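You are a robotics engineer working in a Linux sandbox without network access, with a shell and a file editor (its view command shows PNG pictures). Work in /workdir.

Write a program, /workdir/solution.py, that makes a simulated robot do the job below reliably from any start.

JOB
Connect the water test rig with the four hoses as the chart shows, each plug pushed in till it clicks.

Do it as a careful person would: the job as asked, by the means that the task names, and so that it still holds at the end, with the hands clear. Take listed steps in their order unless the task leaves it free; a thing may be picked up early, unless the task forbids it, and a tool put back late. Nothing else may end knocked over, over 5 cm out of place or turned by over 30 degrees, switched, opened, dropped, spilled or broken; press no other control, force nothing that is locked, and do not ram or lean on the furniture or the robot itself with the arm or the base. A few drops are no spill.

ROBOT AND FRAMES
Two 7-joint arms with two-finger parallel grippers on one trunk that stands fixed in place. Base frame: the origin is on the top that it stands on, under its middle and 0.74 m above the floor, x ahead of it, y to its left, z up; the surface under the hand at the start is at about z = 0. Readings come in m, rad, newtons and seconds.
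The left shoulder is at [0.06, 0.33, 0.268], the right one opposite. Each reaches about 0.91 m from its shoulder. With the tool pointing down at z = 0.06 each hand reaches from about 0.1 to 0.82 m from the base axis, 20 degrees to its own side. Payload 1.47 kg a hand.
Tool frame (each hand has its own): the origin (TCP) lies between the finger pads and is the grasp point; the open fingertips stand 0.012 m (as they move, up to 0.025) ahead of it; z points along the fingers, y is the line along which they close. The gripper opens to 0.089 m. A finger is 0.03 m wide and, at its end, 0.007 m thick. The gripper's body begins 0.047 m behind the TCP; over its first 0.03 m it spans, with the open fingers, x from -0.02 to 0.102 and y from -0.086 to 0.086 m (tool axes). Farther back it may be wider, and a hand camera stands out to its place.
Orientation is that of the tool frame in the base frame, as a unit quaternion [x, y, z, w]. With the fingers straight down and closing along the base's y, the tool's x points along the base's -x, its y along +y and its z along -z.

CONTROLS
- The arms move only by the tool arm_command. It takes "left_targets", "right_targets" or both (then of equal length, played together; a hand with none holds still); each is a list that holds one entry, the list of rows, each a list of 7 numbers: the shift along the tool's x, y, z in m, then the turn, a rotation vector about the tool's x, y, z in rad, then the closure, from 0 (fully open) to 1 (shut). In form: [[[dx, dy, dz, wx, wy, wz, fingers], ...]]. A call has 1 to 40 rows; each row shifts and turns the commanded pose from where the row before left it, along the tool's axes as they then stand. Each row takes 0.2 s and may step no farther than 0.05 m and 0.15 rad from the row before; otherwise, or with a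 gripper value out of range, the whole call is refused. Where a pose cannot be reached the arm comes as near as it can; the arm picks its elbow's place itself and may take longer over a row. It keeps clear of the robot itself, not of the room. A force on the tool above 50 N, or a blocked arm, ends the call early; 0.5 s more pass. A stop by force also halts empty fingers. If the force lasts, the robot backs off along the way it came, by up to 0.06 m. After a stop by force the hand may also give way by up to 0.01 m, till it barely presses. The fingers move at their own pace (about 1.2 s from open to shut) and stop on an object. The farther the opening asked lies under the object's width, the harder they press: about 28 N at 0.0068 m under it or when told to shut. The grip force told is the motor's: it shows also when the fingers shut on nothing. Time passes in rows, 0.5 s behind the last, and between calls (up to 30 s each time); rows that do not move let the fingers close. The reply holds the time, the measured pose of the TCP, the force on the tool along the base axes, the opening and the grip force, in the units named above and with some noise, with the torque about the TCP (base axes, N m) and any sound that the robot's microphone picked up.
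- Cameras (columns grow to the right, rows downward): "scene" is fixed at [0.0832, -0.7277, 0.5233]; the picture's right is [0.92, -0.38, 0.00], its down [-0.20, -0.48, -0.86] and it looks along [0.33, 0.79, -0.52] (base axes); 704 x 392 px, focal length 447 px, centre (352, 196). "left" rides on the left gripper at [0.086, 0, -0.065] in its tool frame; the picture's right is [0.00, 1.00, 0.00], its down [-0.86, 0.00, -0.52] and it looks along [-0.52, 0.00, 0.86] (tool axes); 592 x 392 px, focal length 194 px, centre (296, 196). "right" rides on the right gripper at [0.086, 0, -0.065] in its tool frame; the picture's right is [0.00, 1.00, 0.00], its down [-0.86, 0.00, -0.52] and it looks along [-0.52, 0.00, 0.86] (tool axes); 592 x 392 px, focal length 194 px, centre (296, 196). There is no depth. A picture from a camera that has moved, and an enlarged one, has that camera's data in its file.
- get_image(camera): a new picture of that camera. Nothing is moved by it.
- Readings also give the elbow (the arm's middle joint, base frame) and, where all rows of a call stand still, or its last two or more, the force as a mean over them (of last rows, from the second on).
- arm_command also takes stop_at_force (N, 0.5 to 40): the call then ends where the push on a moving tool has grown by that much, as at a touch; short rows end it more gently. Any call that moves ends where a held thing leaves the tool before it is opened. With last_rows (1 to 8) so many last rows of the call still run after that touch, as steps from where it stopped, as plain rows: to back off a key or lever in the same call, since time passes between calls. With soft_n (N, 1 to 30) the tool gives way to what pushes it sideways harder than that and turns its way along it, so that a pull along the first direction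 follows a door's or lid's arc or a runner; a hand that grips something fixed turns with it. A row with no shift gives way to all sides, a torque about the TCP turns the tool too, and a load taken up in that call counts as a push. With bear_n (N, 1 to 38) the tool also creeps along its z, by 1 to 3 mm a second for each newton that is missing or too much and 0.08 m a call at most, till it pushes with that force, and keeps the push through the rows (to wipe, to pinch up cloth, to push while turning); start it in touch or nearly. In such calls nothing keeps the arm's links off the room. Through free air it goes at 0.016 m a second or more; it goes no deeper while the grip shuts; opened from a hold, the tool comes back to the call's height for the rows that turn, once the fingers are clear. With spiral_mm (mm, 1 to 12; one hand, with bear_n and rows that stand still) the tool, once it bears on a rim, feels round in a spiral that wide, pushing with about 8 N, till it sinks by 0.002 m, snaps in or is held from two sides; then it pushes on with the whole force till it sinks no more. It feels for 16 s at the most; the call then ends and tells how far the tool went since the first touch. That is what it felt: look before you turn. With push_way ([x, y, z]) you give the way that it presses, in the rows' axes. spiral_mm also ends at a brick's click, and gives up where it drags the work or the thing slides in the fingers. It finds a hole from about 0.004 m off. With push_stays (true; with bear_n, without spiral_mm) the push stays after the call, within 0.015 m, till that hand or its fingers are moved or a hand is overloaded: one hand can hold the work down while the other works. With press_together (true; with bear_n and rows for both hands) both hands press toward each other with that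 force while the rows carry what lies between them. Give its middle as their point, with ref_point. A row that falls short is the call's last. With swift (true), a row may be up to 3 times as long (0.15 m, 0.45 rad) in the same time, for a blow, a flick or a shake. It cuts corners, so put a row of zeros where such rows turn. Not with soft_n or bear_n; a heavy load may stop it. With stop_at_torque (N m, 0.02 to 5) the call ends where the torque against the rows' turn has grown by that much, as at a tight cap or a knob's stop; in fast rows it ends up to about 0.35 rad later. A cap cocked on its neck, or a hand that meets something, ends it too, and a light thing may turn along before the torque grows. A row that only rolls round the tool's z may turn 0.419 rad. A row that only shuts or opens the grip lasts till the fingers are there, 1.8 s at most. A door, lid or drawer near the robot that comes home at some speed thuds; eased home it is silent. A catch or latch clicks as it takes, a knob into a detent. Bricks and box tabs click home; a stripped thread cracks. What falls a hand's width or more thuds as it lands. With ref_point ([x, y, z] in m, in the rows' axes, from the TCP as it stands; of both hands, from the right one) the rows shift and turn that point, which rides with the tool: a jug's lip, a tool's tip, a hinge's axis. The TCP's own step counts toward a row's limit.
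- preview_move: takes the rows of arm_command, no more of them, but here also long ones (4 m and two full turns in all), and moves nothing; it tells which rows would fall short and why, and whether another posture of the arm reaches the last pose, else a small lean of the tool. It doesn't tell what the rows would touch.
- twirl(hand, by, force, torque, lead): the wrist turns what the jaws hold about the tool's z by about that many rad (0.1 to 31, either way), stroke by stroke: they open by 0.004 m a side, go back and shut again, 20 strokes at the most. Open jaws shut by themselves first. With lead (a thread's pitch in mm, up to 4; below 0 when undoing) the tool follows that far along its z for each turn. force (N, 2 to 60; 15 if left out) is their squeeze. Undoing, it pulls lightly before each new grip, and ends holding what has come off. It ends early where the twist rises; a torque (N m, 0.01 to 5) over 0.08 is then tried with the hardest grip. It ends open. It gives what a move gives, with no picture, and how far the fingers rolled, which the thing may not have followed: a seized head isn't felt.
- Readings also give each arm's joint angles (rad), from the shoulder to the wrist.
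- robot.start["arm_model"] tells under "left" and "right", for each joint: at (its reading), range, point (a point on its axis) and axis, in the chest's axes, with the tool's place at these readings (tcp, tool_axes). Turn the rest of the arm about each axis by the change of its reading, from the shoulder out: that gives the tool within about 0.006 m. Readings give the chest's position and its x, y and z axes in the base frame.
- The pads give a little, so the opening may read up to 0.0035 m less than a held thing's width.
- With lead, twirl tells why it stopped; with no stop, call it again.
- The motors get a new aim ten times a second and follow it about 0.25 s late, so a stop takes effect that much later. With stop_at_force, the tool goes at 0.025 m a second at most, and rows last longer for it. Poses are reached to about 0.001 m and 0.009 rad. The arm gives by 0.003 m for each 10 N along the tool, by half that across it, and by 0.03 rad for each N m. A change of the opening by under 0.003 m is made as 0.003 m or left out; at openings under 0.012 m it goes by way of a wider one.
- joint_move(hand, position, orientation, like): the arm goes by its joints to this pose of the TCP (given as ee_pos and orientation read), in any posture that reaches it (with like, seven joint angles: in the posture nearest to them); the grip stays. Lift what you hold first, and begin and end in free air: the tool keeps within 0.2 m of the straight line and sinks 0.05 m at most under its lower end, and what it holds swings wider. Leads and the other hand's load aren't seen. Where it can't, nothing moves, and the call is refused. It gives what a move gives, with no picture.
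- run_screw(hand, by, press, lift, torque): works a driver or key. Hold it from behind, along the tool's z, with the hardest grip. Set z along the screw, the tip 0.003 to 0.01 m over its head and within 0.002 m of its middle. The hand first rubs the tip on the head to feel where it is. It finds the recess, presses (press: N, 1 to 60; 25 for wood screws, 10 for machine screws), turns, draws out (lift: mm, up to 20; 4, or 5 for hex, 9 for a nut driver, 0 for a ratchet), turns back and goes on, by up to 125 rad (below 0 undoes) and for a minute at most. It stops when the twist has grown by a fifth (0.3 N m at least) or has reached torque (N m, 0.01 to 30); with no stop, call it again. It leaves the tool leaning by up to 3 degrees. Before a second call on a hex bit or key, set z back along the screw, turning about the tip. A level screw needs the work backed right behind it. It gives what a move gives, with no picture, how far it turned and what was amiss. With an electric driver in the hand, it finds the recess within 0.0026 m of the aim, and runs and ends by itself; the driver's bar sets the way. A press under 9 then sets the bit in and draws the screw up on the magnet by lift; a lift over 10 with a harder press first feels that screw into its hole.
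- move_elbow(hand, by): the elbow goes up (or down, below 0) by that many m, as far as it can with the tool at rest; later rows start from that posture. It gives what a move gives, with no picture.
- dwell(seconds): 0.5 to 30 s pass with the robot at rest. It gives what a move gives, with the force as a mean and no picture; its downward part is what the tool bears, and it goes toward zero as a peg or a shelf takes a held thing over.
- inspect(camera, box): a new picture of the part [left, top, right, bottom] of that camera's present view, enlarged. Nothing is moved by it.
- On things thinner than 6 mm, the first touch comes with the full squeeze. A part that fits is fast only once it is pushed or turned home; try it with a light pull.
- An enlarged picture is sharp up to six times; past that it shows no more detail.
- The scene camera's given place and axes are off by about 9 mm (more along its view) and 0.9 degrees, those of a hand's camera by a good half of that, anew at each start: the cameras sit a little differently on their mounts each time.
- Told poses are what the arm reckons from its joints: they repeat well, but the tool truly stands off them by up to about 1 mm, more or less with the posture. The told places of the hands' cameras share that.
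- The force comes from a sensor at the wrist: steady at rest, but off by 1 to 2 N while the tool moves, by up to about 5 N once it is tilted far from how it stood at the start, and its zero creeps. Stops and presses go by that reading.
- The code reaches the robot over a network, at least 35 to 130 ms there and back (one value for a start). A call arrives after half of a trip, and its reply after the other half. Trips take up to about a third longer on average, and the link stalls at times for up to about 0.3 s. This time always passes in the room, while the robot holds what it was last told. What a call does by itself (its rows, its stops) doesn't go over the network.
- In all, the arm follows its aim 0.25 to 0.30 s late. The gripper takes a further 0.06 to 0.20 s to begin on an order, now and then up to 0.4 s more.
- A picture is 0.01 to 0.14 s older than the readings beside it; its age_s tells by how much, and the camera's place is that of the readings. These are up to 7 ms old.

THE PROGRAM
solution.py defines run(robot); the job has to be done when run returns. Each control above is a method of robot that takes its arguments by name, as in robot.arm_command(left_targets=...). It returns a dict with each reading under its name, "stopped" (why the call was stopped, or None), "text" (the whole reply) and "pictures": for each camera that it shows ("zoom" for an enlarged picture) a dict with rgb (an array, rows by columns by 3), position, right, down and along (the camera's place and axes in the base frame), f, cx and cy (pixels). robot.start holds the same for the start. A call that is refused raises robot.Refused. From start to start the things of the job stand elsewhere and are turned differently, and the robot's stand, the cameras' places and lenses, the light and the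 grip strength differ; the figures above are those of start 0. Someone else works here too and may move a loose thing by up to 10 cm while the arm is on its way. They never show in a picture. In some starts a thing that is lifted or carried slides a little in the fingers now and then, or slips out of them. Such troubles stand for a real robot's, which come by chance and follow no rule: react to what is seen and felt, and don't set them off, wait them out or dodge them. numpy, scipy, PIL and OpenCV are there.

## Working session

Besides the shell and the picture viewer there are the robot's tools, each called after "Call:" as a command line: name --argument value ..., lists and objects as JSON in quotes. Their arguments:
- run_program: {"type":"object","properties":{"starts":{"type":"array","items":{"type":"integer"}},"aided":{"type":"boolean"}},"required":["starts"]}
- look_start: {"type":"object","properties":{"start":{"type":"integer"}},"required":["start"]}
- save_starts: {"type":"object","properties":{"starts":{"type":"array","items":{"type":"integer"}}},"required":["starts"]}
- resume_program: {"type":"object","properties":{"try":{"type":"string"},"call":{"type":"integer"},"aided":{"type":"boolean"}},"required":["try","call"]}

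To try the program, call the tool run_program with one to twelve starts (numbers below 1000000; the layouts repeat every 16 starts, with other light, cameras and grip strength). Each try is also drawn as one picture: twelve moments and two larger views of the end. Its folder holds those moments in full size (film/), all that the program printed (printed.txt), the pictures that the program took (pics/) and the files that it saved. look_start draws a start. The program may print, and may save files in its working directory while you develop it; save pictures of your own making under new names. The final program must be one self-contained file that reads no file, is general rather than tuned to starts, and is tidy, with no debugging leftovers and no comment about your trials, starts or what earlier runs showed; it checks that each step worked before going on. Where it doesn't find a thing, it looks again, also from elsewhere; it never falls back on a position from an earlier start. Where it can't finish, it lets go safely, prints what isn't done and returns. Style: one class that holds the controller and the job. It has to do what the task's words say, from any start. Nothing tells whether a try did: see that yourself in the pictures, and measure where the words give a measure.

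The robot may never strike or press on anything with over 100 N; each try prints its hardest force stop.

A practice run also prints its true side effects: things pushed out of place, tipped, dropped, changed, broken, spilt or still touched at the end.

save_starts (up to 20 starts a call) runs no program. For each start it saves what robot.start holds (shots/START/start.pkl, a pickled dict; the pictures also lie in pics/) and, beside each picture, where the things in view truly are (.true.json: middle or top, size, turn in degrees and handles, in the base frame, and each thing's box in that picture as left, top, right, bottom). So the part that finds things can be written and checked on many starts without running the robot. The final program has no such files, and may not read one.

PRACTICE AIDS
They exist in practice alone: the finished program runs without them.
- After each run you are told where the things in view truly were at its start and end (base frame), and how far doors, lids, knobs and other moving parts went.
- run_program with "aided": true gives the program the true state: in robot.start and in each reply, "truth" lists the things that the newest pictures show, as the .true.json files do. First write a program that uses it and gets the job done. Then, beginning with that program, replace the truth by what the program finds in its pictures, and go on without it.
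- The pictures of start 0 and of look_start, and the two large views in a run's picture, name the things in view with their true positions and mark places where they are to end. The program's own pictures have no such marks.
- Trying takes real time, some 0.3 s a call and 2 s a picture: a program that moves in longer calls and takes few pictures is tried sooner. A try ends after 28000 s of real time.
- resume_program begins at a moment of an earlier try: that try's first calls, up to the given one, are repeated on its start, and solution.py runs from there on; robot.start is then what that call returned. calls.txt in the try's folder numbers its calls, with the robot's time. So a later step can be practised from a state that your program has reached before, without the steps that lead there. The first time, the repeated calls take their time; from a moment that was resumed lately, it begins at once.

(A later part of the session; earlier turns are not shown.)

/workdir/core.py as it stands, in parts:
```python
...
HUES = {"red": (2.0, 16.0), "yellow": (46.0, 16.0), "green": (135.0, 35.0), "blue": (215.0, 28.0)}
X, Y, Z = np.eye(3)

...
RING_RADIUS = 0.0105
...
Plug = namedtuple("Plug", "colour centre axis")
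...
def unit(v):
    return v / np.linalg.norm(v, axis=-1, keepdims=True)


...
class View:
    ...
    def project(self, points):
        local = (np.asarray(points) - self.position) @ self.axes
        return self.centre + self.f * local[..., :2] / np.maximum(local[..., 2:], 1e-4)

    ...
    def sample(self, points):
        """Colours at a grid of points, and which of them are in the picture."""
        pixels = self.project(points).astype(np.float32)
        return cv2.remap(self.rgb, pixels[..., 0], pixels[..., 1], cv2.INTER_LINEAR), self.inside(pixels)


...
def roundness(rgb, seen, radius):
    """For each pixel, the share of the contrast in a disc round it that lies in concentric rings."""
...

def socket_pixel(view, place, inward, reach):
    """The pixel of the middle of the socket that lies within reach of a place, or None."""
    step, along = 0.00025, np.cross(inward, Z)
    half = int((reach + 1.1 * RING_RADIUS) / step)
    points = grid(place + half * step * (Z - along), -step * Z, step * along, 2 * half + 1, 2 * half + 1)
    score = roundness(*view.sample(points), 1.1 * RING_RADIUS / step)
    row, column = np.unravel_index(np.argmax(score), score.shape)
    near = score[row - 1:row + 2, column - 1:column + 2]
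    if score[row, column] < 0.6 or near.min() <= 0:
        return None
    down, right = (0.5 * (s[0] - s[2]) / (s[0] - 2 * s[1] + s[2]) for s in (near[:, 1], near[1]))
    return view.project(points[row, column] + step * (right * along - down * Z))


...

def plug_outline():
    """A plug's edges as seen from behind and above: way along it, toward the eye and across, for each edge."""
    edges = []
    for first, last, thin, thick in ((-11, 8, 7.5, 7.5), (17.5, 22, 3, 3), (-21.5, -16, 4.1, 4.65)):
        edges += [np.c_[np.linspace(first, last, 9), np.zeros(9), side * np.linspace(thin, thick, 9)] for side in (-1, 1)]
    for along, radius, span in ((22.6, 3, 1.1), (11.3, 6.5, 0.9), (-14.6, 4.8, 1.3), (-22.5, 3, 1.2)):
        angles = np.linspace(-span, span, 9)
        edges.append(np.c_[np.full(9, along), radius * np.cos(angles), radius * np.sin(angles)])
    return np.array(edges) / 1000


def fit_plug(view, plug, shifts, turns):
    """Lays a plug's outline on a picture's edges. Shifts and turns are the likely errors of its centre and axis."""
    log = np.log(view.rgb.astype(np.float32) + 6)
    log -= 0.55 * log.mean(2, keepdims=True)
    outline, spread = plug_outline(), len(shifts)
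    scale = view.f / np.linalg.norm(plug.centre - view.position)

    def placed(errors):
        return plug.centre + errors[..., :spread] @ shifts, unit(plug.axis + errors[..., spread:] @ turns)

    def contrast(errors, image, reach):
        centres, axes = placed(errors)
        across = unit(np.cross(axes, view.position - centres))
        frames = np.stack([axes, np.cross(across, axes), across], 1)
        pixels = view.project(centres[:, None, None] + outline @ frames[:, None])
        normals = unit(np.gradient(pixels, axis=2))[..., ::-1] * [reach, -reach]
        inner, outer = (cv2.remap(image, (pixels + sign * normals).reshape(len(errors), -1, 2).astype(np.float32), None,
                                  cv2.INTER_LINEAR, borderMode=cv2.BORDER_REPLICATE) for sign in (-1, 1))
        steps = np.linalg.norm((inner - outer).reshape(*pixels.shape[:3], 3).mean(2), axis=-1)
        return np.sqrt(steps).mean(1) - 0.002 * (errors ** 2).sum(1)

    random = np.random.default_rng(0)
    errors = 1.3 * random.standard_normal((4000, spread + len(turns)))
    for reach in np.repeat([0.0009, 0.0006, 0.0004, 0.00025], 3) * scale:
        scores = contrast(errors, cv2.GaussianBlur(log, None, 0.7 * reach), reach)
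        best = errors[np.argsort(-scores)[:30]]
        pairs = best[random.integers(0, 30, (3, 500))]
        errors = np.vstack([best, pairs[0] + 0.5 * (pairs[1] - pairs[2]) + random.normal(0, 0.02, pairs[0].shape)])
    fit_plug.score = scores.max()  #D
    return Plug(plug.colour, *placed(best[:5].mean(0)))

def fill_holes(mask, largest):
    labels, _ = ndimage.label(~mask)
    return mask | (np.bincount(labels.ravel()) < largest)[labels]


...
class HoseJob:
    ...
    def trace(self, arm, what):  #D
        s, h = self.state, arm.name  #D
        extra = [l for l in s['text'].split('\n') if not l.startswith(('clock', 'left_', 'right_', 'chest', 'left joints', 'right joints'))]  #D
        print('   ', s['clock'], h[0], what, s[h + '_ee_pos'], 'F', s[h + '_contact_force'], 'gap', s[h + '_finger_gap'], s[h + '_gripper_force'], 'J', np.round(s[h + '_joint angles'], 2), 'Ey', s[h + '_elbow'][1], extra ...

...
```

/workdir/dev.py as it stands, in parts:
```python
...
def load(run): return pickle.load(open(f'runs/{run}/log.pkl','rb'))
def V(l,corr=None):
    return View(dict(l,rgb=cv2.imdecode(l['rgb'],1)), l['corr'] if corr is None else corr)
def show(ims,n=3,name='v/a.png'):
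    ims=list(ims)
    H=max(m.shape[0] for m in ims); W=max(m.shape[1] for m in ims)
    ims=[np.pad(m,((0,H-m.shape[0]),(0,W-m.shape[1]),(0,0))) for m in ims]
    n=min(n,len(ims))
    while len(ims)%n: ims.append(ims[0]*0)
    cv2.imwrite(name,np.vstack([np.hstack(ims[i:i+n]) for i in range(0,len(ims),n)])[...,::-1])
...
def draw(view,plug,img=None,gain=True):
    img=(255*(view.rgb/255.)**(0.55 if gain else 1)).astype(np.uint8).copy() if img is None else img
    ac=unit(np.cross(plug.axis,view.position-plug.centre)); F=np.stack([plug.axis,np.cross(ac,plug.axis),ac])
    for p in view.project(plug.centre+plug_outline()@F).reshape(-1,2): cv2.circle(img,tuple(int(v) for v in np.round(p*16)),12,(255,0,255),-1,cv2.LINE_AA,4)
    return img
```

```bash
cd /workdir && python3 - <<'E'
s=open('core.py').read()
a=s.index('def plug_outline'); b=s.index('def fill_holes')
s=s[:a]+'''def plug_outline():
    """A plug's edges as seen from behind and above: way along it, toward the eye and across, for each edge.

    They are the barrel's two sides, its front, its rear, the hose's end, the pin's two sides and its tip,
    each with the coloured part on the same hand.
    """
    def sides(first, last, radius):
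        return [np.c_[np.linspace(first, last, 9), np.zeros(9), np.full(9, -side * radius)][::side] for side in (1, -1)]

    def arc(along, radius, span):
        angles = np.linspace(-span, span, 9)
        return np.c_[np.full(9, along), radius * np.cos(angles), radius * np.sin(angles)]

    return np.array([*sides(-11, 8, 7.45), arc(11.1, 6.5, 1.1), arc(-14.4, 4.8, -1.4), arc(-22.2, 3, -1.4),
                     *sides(17.5, 21.5, 2.95), arc(22.2, 2.9, 1.1)]) / 1000


def fit_plug(view, plug, shifts, turns):
    """Lays a plug's outline on a picture's edges. Shifts and turns are the likely errors of its centre and axis."""
    log = np.log(view.rgb.astype(np.float32) + 10)
    hues = np.radians([HUES[plug.colour][0]] * 5 + [BRASS_HUE] * 3)
    tints = unit(np.cos(hues[:, None] - np.radians([0, 120, 240])))
    outline, spread = plug_outline(), len(shifts)
    scale = view.f / np.linalg.norm(plug.centre - view.position)

    def placed(errors):
        return plug.centre + errors[..., :spread] @ shifts, unit(plug.axis + errors[..., spread:] @ turns)

    def contrast(errors, image, reach):
        centres, axes = placed(errors)
        across = unit(np.cross(axes, view.position - centres))
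        frames = np.stack([axes, np.cross(across, axes), across], 1)
        pixels = view.project(centres[:, None, None] + outline @ frames[:, None])
        normals = unit(np.gradient(pixels, axis=2))[..., ::-1] * [reach, -reach]
        inner, outer = (cv2.remap(image, (pixels + sign * normals).reshape(len(errors), -1, 2).astype(np.float32), None,
                                  cv2.INTER_LINEAR, borderMode=cv2.BORDER_REPLICATE) for sign in (-1, 1))
        steps = (inner - outer).reshape(*pixels.shape[:3], 3).mean(2)
        strength = np.maximum((steps * tints).sum(2), 0) + LUM * np.abs(steps.mean(2))
        return np.sqrt(strength).mean(1) - 0.001 * (errors ** 2).sum(1)

    random = np.random.default_rng(0)
    errors = 1.3 * random.standard_normal((6000, spread + len(turns)))
    for reach in np.repeat([0.0009, 0.0006, 0.0004, 0.0003], 4) * scale:
        scores = contrast(errors, cv2.GaussianBlur(log, None, 0.7 * reach), reach)
        best = errors[np.argsort(-scores)[:40]]
        pairs = best[random.integers(0, 40, (3, 600))]
        errors = np.vstack([best, pairs[0] + 0.5 * (pairs[1] - pairs[2]) + random.normal(0, 0.02, pairs[0].shape)])
    fit_plug.score = scores.max()  #D
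    return Plug(plug.colour, *placed(best[:5].mean(0)))


'''+s[b:]
s=s.replace("X, Y, Z = np.eye(3)","BRASS_HUE = 40.0\nLUM = 0.15\nX, Y, Z = np.eye(3)")
s=s.replace("def socket_pixel(view, place, inward, reach):","def socket_pixel(view, place, inward, reach, radius=1.1 * RING_RADIUS):").replace("half = int((reach + 1.1 * RING_RADIUS) / step)","half = int((reach + radius) / step)").replace("score = roundness(*view.sample(points), 1.1 * RING_RADIUS / step)","score = roundness(*view.sample(points), radius / step)")
open('core.py','w').write(s)
E
cat > f2.py <<'E'
from dev import *
import core
H=[]
for run in ('014_start0','014_start7'):
    L=load(run); H+=[(run,l) for l in L if l.get('kind')=='hand' and l['gap']>.013]
    d=pickle.load(open(f'runs/{run}/job.pkl','rb')); out=[]
    for i,l in enumerate(L):
        if l.get('kind')=='hand' and .05<l['pose'][0][2]<.06:
            v=V(L[i+2]); S=d['arms'][l['hand']][1]; s=S[np.argmin(abs(S[:,1]-l['pose'][0][1]))]
            px=[socket_pixel(v,s,X,.005,r) for r in (.0062,.008)]
            out.append('/'.join('-' if p is None else '%.0f,%.0f'%tuple(p-v.project(s)) for p in px))
    print(' '.join(out))
for lum in (0.05,0.15,0.3):
    core.LUM=lum; E={}
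    for run,l in H:
        v=V(l); p,R=l['pose']; back,ac,down=R.T
        f=fit_plug(v,Plug(*l['guess']),np.array([.003*back,.0015*down,.0007*ac]),np.array([.05*down,.01*ac]))
        t=min((t for t in l['truth'] if 'plug' in t['name']),key=lambda t:np.linalg.norm(t['centre']-f.centre))
        e=((f.centre-v.told_position)@R+[.086,0,-.065]-(t['centre']-p)@R)*1000; tilt=np.degrees(f.axis@down)
        E.setdefault((run,l['hand']),[]).append([(e[2]-e[0])/1.414,e[1],(e[0]+e[2])/1.414,tilt-(90-t['tilt'])*np.sign((90-t['tilt'])*tilt+1e-9),p[2]])
    print(lum,[np.round(np.median(e,0)[:4],1) for e in E.values()])
    A=np.vstack([np.array(e)-np.median(e,0)*[1,1,1,1,0] for e in E.values()])
    for m in (A[:,4]<.04,(A[:,4]>.04)&(A[:,4]<.07),A[:,4]>.07): print('   ',m.sum(),np.round(A[m,:4].std(0),2),np.round(abs(A[m,:4]).max(0),1))
E
python3 f2.py
```

```text
1,2/0,-1 -1,-1/-1,-2 -0,-2/-0,-2 -1,-4/-2,-4 -4,2/-4,2 -1,-1/-1,-1 -4,1/-4,1 -2,-2/-1,-2 -1,-2/-1,-2 0,2/- -2,-0/-2,-1 2,0/0,1 1,-1/-
3,-1/3,-1 2,-2/1,-2 2,2/2,2 2,1/2,1 -0,3/-0,3 -2,-1/-3,0 0,2/1,2 2,1/2,1 0,2/0,2 -0,2/-0,1 0,2/1,1
0.05 [array([ 3.7, -0.2, -1. , -1.1]), array([ 1.3,  0. , -0.4, -0.9]), array([-5. ,  0.8, -0.6,  1.4]), array([ 1.6, -0.1, -0.8, -0.6])]
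    24 [3.55 0.6  0.65 1.66] [8.7 1.4 1.7 4.8]
    24 [2.98 0.84 1.35 2.81] [7.3 2.  4.5 8.3]
    48 [3.05 0.86 1.36 3.73] [ 8.9  4.   4.4 10.6]
0.15 [array([ 4.9, -0.2, -1.3, -1.2]), array([ 0.5,  0.1, -0.3, -0.5]), array([ 0.2,  0.8, -0.8, -0.4]), array([ 1.6, -0. , -0.7, -1.2])]
    24 [3.54 0.53 0.56 1.35] [9.6 1.3 1.7 3.2]
    24 [3.24 0.77 0.93 2.07] [8.3 2.3 2.3 6.8]
    48 [3.14 0.55 1.04 2.99] [ 8.6  1.4  3.  12.3]
0.3 [array([ 6.2, -0.2, -1.2, -1.2]), array([ 2.1, -0.2, -0.4, -1.3]), array([ 0.9,  0.8, -1. , -0.1]), array([ 1.4,  0.1, -0.6, -1.4])]
    24 [3.99 0.52 0.5  1.29] [10.1  1.6  1.2  2.9]
    24 [3.46 0.51 1.19 3.26] [ 7.9  1.5  2.8 10.9]
    48 [3.24 0.49 1.95 2.26] [8.6 1.2 8.8 8.1]
```

```bash
cd /workdir && grep 'hand fit' runs/014_start7/trace.txt | sed 's/.*array(\[//; s/\]),/ t/; s/)\].*//; s/ *, */,/g; s/ //g' | paste - - - - ; cat > f3.py <<'E'
from dev import *
ims=[]
for run in ('014_start0','014_start7'):
  for l in load(run):
    if l.get('kind')=='hand' and .05<l['pose'][0][2]<.06:
        v=V(l); p,R=l['pose']; back,ac,down=R.T
        f=fit_plug(v,Plug(*l['guess']),np.array([.003*back,.0015*down,.0007*ac]),np.array([.05*down,.01*ac]))
        ims.append(draw(v,f)[::-1,::-1][40:370,226:366])
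show(ims,12)
E
python3 f3.py
```

```text
-6.3,-1.,19.2t90	-6.8,-0.5,18.7t90	-6.,-0.1,18.8t90	-5.9,-0.7,19.1t90
-9.5,-0.5,25.3t91	-9.8,-0.6,25.8t91	-8.8,-0.4,25.7t91	-9.3,0.3,25.6t91
-11.3,-0.2,17.7t85	-11.1,0.4,17.8t85	-11.1,0.1,17.4t84	-10.8,-0.5,17.5t84
-9.6,0.4,18.5t90	-9.3,0.3,18.4t90	-9.1,-0.7,18.4t90	-8.9,0.1,18.3t90
-10.1,0.4,18.4t90	-10.1,0.1,18.7t90	-9.8,-0.3,18.1t91	-9.7,-0.4,19.1t90
-7.5,-0.2,18.6t90	-7.6,-1.,19.t90	-6.7,0.1,18.1t90	-6.5,-0.6,18.6t90
-8.8,-0.5,22.6t90	-8.5,0.1,21.6t90	-8.3,0.2,21.9t90	-9.2,-0.5,21.6t90
-14.1,0.4,18.1t86	-13.8,-0.3,18.t86	-13.4,-0.1,17.9t86	-13.5,-0.1,18.1t86
-8.3,0.3,17.5t86	-8.7,-0.2,16.8t86	-8.4,0.2,17.5t86	-8.,-0.1,17.4t86
-9.6,0.,18.4t90	-9.3,-0.1,19.t90	-9.,0.3,19.t92	-8.9,-0.2,18.7t92
-8.6,0.6,18.9t89	-8.6,-0.2,20.2t89	-9.2,-0.4,20.1t89	-9.1,0.1,19.5t89
```

View /workdir/v/a.png

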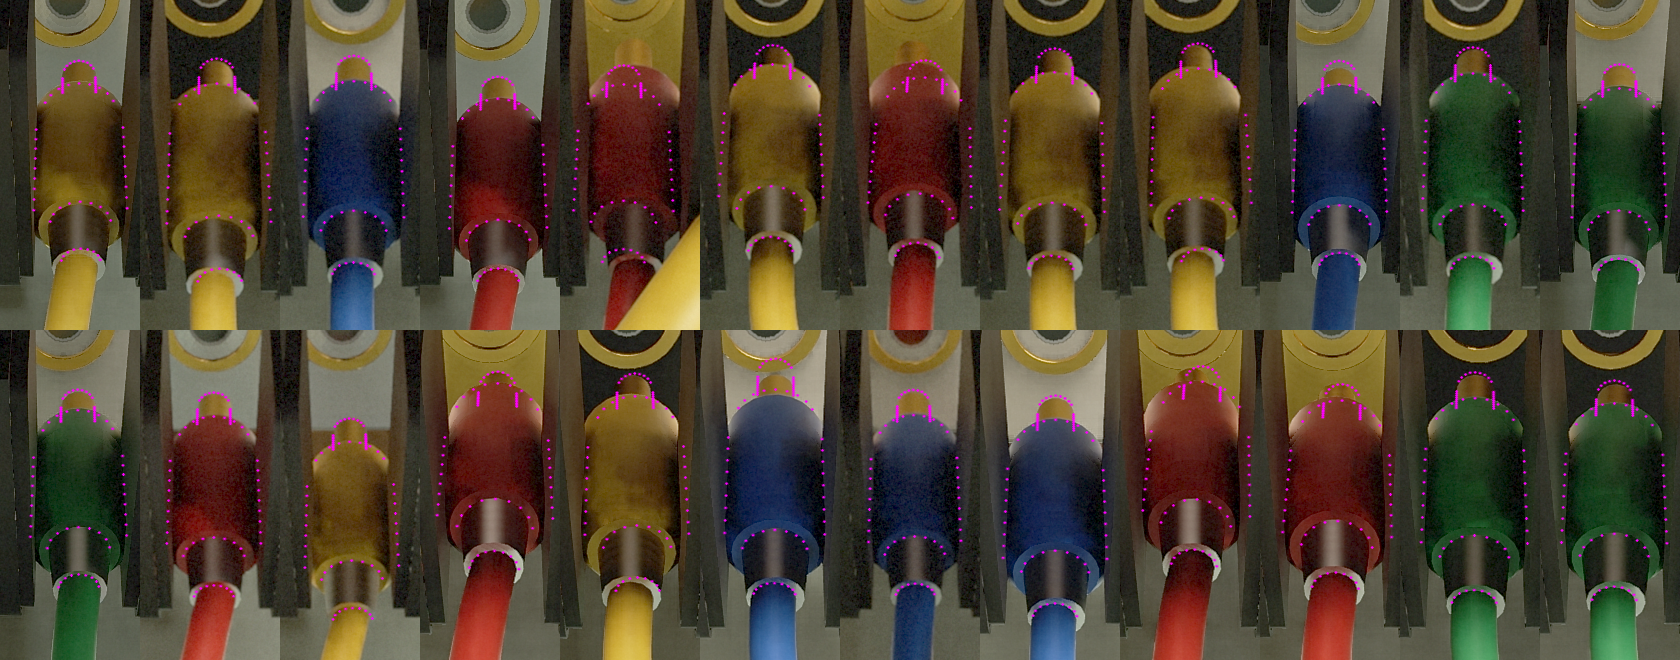

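```bash
cd /workdir && python3 - <<'E'
s=open('core.py').read()
a=s.index('def plug_outline'); b=s.index('    outline, spread = plug_outline()')
s=s[:a]+'''def plug_outline():
    """A plug's edges as seen from behind and above: way along it, toward the eye and across, for each edge.

    The first three (the barrel's front and rear and the hose's end) have the plug's colour on the same hand.
    """
    def arc(along, radius, span):
        angles = np.linspace(-span, span, 9)
        return np.c_[np.full(9, along), radius * np.cos(angles), radius * np.sin(angles)]

    def sides(first, last, thin, thick):
        return [np.c_[np.linspace(first, last, 9), np.zeros(9), side * np.linspace(thin, thick, 9)] for side in (1, -1)]

    return np.array([arc(11.0, 6.7, 1.2), arc(-14.3, 4.8, -1.4), arc(-22.1, 3, -1.4), arc(22.2, 2.9, 1.1), arc(-22.1, 4, 1.4),
                     *sides(-11, 8, 7.45, 7.45), *sides(17.5, 21.5, 2.95, 2.95), *sides(-21, -16, 4.1, 4.6)]) / 1000


def fit_plug(view, plug, shifts, turns):
    """Lays a plug's outline on a picture's edges. Shifts and turns are the likely errors of its centre and axis."""
    smooth = cv2.GaussianBlur(view.rgb.astype(np.float32), None, 1.0)
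    hue, saturation, _ = cv2.split(cv2.cvtColor(smooth, cv2.COLOR_RGB2HSV))
    middle, width = HUES[plug.colour]
    own = np.exp(-(((hue - middle + 180) % 360 - 180) / (1.5 * width)) ** 2) * saturation
    log = np.log(smooth + 8)
    layers = np.dstack([log - 0.6 * log.mean(2, keepdims=True), own])
'''+s[b:]
s=s.replace('''        steps = (inner - outer).reshape(*pixels.shape[:3], 3).mean(2)
        strength = np.maximum((steps * tints).sum(2), 0) + LUM * np.abs(steps.mean(2))
        return np.sqrt(strength).mean(1) - 0.001 * (errors ** 2).sum(1)
''','''        steps = (inner - outer).reshape(*pixels.shape[:3], 4).mean(2)
        edges = np.sqrt(np.linalg.norm(steps[..., :3], axis=-1)).mean(1)
        return edges + LUM * steps[:, :3, 3].mean(1) - 0.002 * (errors ** 2).sum(1)
''').replace("cv2.GaussianBlur(log, None, 0.7 * reach)","cv2.GaussianBlur(layers, None, 0.6 * reach)").replace("BRASS_HUE = 40.0\nLUM = 0.15","LUM = 0.6")
open('core.py','w').write(s)
s=open('f2.py').read()
s=s[:s.index("    d=pickle")]+s[s.index("for lum"):].replace("(0.05,0.15,0.3)","(0.3,0.6,1.2)").replace("[np.round(np.median(e,0)[:4],1) for e in E.values()]","*[np.round(np.median(e,0)[:4],1) for e in E.values()]")
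open('f2.py','w').write(s)
E
python3 f2.py; python3 f3.py
```

```text
0.3 [ 4.1 -0.2 -0.7 -1.2] [ 3.3 -0.4 -0.4 -1.9] [ 4.4  0.8 -1.1 -1.9] [ 2.4  0.2 -1.1 -0.7]
    24 [2.4  0.42 1.04 2.39] [11.   1.   3.7 10.4]
    24 [2.51 0.43 0.67 3.18] [10.4  1.2  2.1 12.4]
    48 [1.81 0.41 0.79 2.03] [9.1 0.9 3.7 7.3]
0.6 [ 4.1 -0.3 -1.  -1. ] [ 3.5 -0.4 -0.5 -1.7] [ 4.2  0.8 -1.2 -2.1] [ 2.5  0.2 -1.2 -0.8]
    24 [2.48 0.43 1.28 2.98] [10.4  1.   3.7 10.5]
    24 [2.71 0.44 0.73 3.11] [11.   1.2  2.1 12.7]
    48 [1.98 0.39 0.79 2.96] [ 8.7  0.9  3.8 14.2]
1.2 [ 5.3 -0.4 -1.5  1.6] [ 3.6 -0.4 -1.  -1.8] [ 2.1  0.7 -2.   1.9] [ 2.2  0.2 -1.7  1.7]
    24 [3.   0.52 1.47 4.97] [ 7.4  1.   3.2 12.3]
    24 [2.56 0.44 0.63 5.15] [ 8.1  0.8  1.7 12. ]
    48 [2.5  0.45 1.5  4.34] [ 6.4  1.2  4.8 12. ]
```

View /workdir/v/a.png

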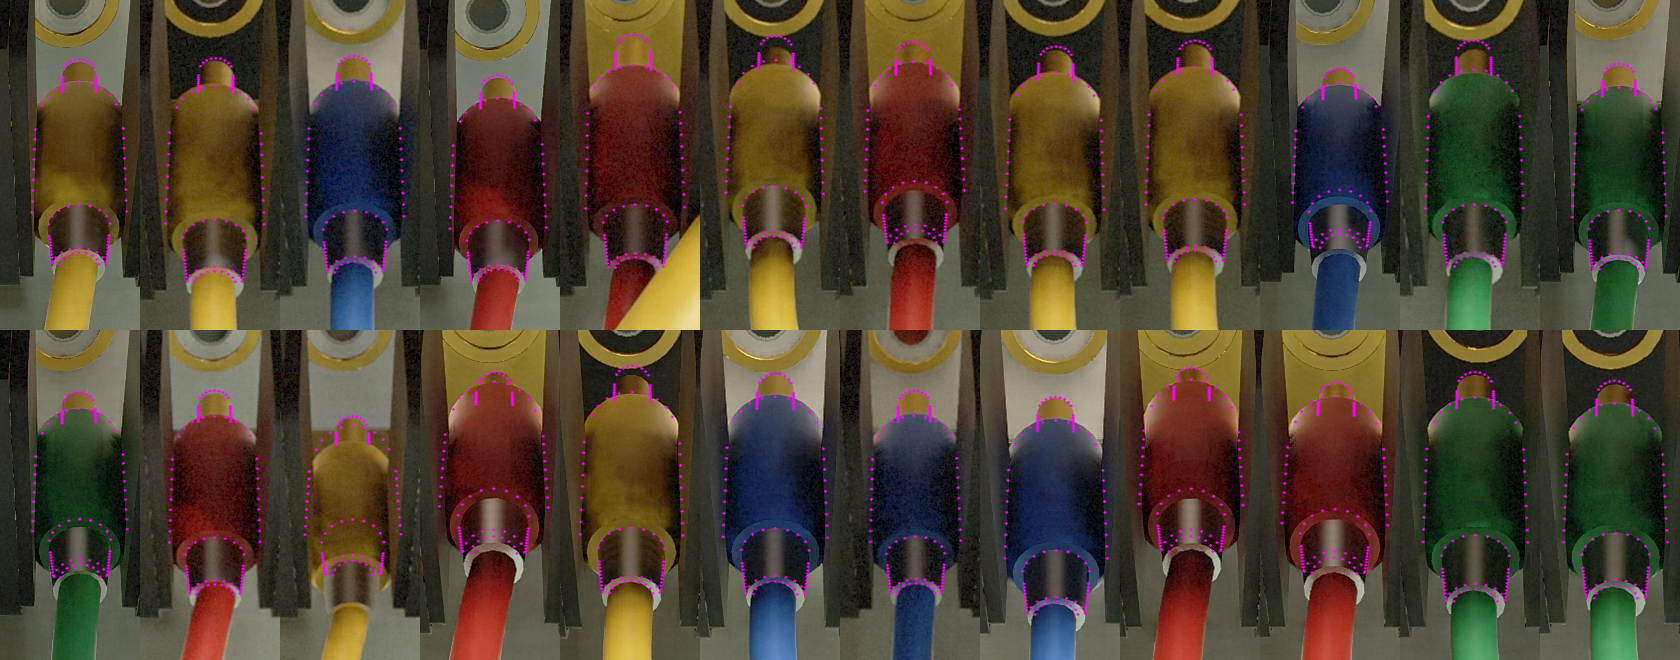

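```bash
cd /workdir && sed -i 's/\[..., ::-1\] \* \[reach, -reach\]/[..., ::-1] * [-reach, reach]/' core.py && python3 f2.py
```

```text
0.3 [ 3.9 -0.3 -0.7 -1.3] [ 3.  -0.4 -0.3 -1.8] [ 3.6  0.8 -0.9 -1.6] [ 1.8  0.3 -0.7 -0.9]
    24 [3.09 0.61 1.04 1.74] [13.1  2.1  4.9  4.1]
    24 [2.51 0.71 1.59 2.29] [6.7 2.4 5.1 6.2]
    48 [2.46 0.48 1.19 1.8 ] [11.1  1.9  5.6  5.3]
0.6 [ 3.6 -0.1 -1.2 -1.8] [ 2.3 -0.3 -0.6 -1.6] [ 0.1  0.8 -0.8 -2.3] [ 1.   0.4 -0.5 -0.7]
    24 [3.1  0.67 1.95 2.86] [10.8  2.   5.9  9.3]
    24 [2.68 0.76 1.96 2.28] [6.7 2.2 4.8 5.2]
    48 [3.05 0.7  1.65 2.22] [10.1  2.8  5.9  5.3]
1.2 [ 1.5 -0.3 -1.5 -3.9] [ 0.9 -0.1 -0.3 -1.7] [ 1.5  0.9 -0.9 -4.6] [ 0.5  0.5 -0.9 -0.5]
    24 [3.46 0.63 2.52 3.67] [12.   1.7  7.7  8.3]
    24 [3.2  0.74 2.6  3.04] [9.7 2.2 6.1 6.2]
    48 [2.94 0.67 1.73 2.77] [11.2  2.3  5.6  8.7]
```

```bash
cd /workdir && sed -i 's/arc(-22.1, 3, -1.4)/arc(-22.1, 3, 1.4)/; s/\[..., ::-1\] \* \[-reach, reach\]/[..., ::-1] * [reach, -reach]/' core.py && python3 f2.py
```

```text
0.3 [ 4.1 -0.2 -0.7 -1.1] [ 3.3 -0.4 -0.4 -2. ] [ 4.7  0.8 -0.9 -2.1] [ 2.3  0.3 -0.8 -1.8]
    24 [2.66 0.45 0.47 1.15] [11.4  1.   1.1  3.5]
    24 [2.48 0.45 0.62 1.72] [10.3  1.2  1.3  3.4]
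    48 [2.31 0.39 0.52 1.81] [10.3  0.8  1.6  6.5]
0.6 [ 4.  -0.2 -0.7 -1.3] [ 3.4 -0.4 -0.4 -2.1] [ 4.5  0.8 -0.9 -2.4] [ 2.7  0.2 -0.9 -2. ]
    24 [2.58 0.43 0.49 1.14] [10.7  0.9  1.1  3.3]
    24 [2.4  0.45 0.6  1.68] [9.8 1.2 1.3 3.7]
    48 [2.33 0.4  0.53 1.74] [10.2  0.9  1.6  6.3]
1.2 [ 4.3 -0.3 -0.8 -1.5] [ 3.6 -0.4 -0.4 -2.7] [ 5.   0.8 -0.9 -2.6] [ 3.1  0.2 -0.9 -2.2]
    24 [2.83 0.44 0.46 1.05] [12.3  1.   1.   3.3]
    24 [2.36 0.45 0.61 1.8 ] [9.7 1.2 1.3 3.4]
    48 [2.43 0.4  0.52 1.77] [10.8  0.9  1.5  6. ]
```

```bash
cd /workdir && cat > ex.py <<'E'
import sys,re
run,k=sys.argv[1],int(sys.argv[2]); a,b=(int(v) for v in sys.argv[3:5]) if len(sys.argv)>3 else (0,40)
part=open(f'runs/{run}/trace.txt').read().split('PLAN')[k].split('\n')
out=[]
for l in part:
    if l.startswith(('    pic','   plug','   cost','    shows')): continue
    l=re.sub(r"J \[.*?\] Ey [-0-9.]+","",l); l=re.sub(r"\(\w+ hand\): the force on the tool changed.*?got","",l); l=l.replace("'stop_at_force': ","").replace(', ',' ').replace('0.0','.0').replace(' 0.',' .').replace('[0.','[.')
    out.append(l.strip()[:230])
print('\n'.join(out[a:b]))
E
python3 ex.py 014_start0 3 6 9; python3 ex.py 014_start0 4 7 10; python3 ex.py 014_start7 7 7 10; echo;  python3 ex.py 014_start7 2 5 24 | grep -v fit; echo; python3 ex.py 014_start7 11 6 11; python3 - <<'E'
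import cv2,numpy as np
ims=[cv2.imread(f'runs/014_start7/top{i:02d}.jpg')[30:400,180:1000] for i in (1,2,4,6,8,10)]
cv2.imwrite('v/a.png',np.vstack([np.hstack(ims[i:i+2]) for i in (0,2,4)]))
E
```

```text
195.6 l move 4 {} [.2812 .3272 .0507] F [-0.1 .3 .4] gap .0213 .1
197.6 l move 7 {6} [.2822 .327 .0277] F [-0.3 .1 .4] gap .0213 .0
199.0 l move 1 {} [.2822 .327 .0276] F [-0.3 .1 .4] gap .0149 27.5
251.3 r move 4 {} [.2378 -0.2674 .0519] F [-0.3 .6 .4] gap .0213 .2
253.3 r move 7 {6} [.2381 -0.2675 .0283] F [.2 .7 .0] gap .0213 .0
254.7 r move 1 {} [.238 -0.2674 .0283] F [.4 .6 .1] gap .0149 27.6
418.6 l move 4 {} [.2268 .3736 .0523] F [.1 .0 -0.2] gap .0209 .1
420.6 l move 7 {6} [.2271 .3731 .0294] F [.4 .2 -0.3] gap .0209 .0
422.1 l move 1 {} [.2272 .3732 .0295] F [.9 .4 -0.3] gap .0148 27.3

154.7 r move 4 {} [.3055 -0.1744 .0494] F [.2 .5 .1] gap .0212 .1
156.5 r move 6 {6} [.2986 -0.1745 .031] F [.7 -0.3 .8] gap .0212 .0
157.9 r move 11 {12} [.3043 -0.1747 .0309] F [-1.7 .1 1.4] gap .0212 .2  ["stopped in row 4 "]
159.1 r move 1 {} [.3052 -0.1738 .032] F [-1.3 .1 4.8] gap .0139 28.0
161.1 r move 5 {} [.3223 -0.1735 .0895] F [-0.1 .5 -0.5] gap .0139 28.1
165.5 r move 16 {} [.3232 -0.1888 .0897] F [.3 .3 -0.1] gap .0139 28.0
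167.3 r move 4 {} [.3227 -0.1895 .0566] F [.2 .4 -0.5] gap .0139 27.9
mouth False [. . .]
169.7 r move 5 {} [.3451 -0.1888 .0552] F [-9.1 1.4 .9] gap .0139 28.3
FAIL the hand fell short
171.7 r move 7 {} [.256 -0.1881 .0564] F [.6 .1 -0.7] gap .0136 27.1
173.6 r move 6 {5} [.2576 -0.1876 .0376] F [1.0 .0 1.5] gap .0136 28.1  ["stopped in row 6 "]
174.8 r move 1 {} [.2562 -0.1885 .0363] F [.1 -0.3 -0.2] gap .0284 .3
176.1 r move 3 {} [.2563 -0.1889 .1196] F [.6 .1 -0.2] gap .0284 .1

table fit [ .1903 -0.1713  .0105] [ .3 -1.1  3. ] yaw -0.7 tilt -12.8 score .66
645.0 r move 4 {} [.1758 -0.1654 .0495] F [.0 .3 -0.3] gap .0203 .1
646.1 r move 5 {6} [.1768 -0.1659 .0482] F [.2 .1 -0.1] gap .0203 .0  ["right hand out of reach approached as far as the arm can: row 2 (row 2: the arm would meet the robot's body; short by .004 m and .0 rad)"]
646.9 r move 12 {12} [.1768 -0.166 .0483] F [.2 .1 -0.1] gap .0203 .0  ["right hand out of reach approached as far as the arm can: row 1 (row 1: the arm would meet the robot's body; short by .004 m and .0 rad)"]
648.1 r move 1 {} [.1768 -0.166 .0482] F [.2 -0.2 -0.1] gap .0 22.7
```

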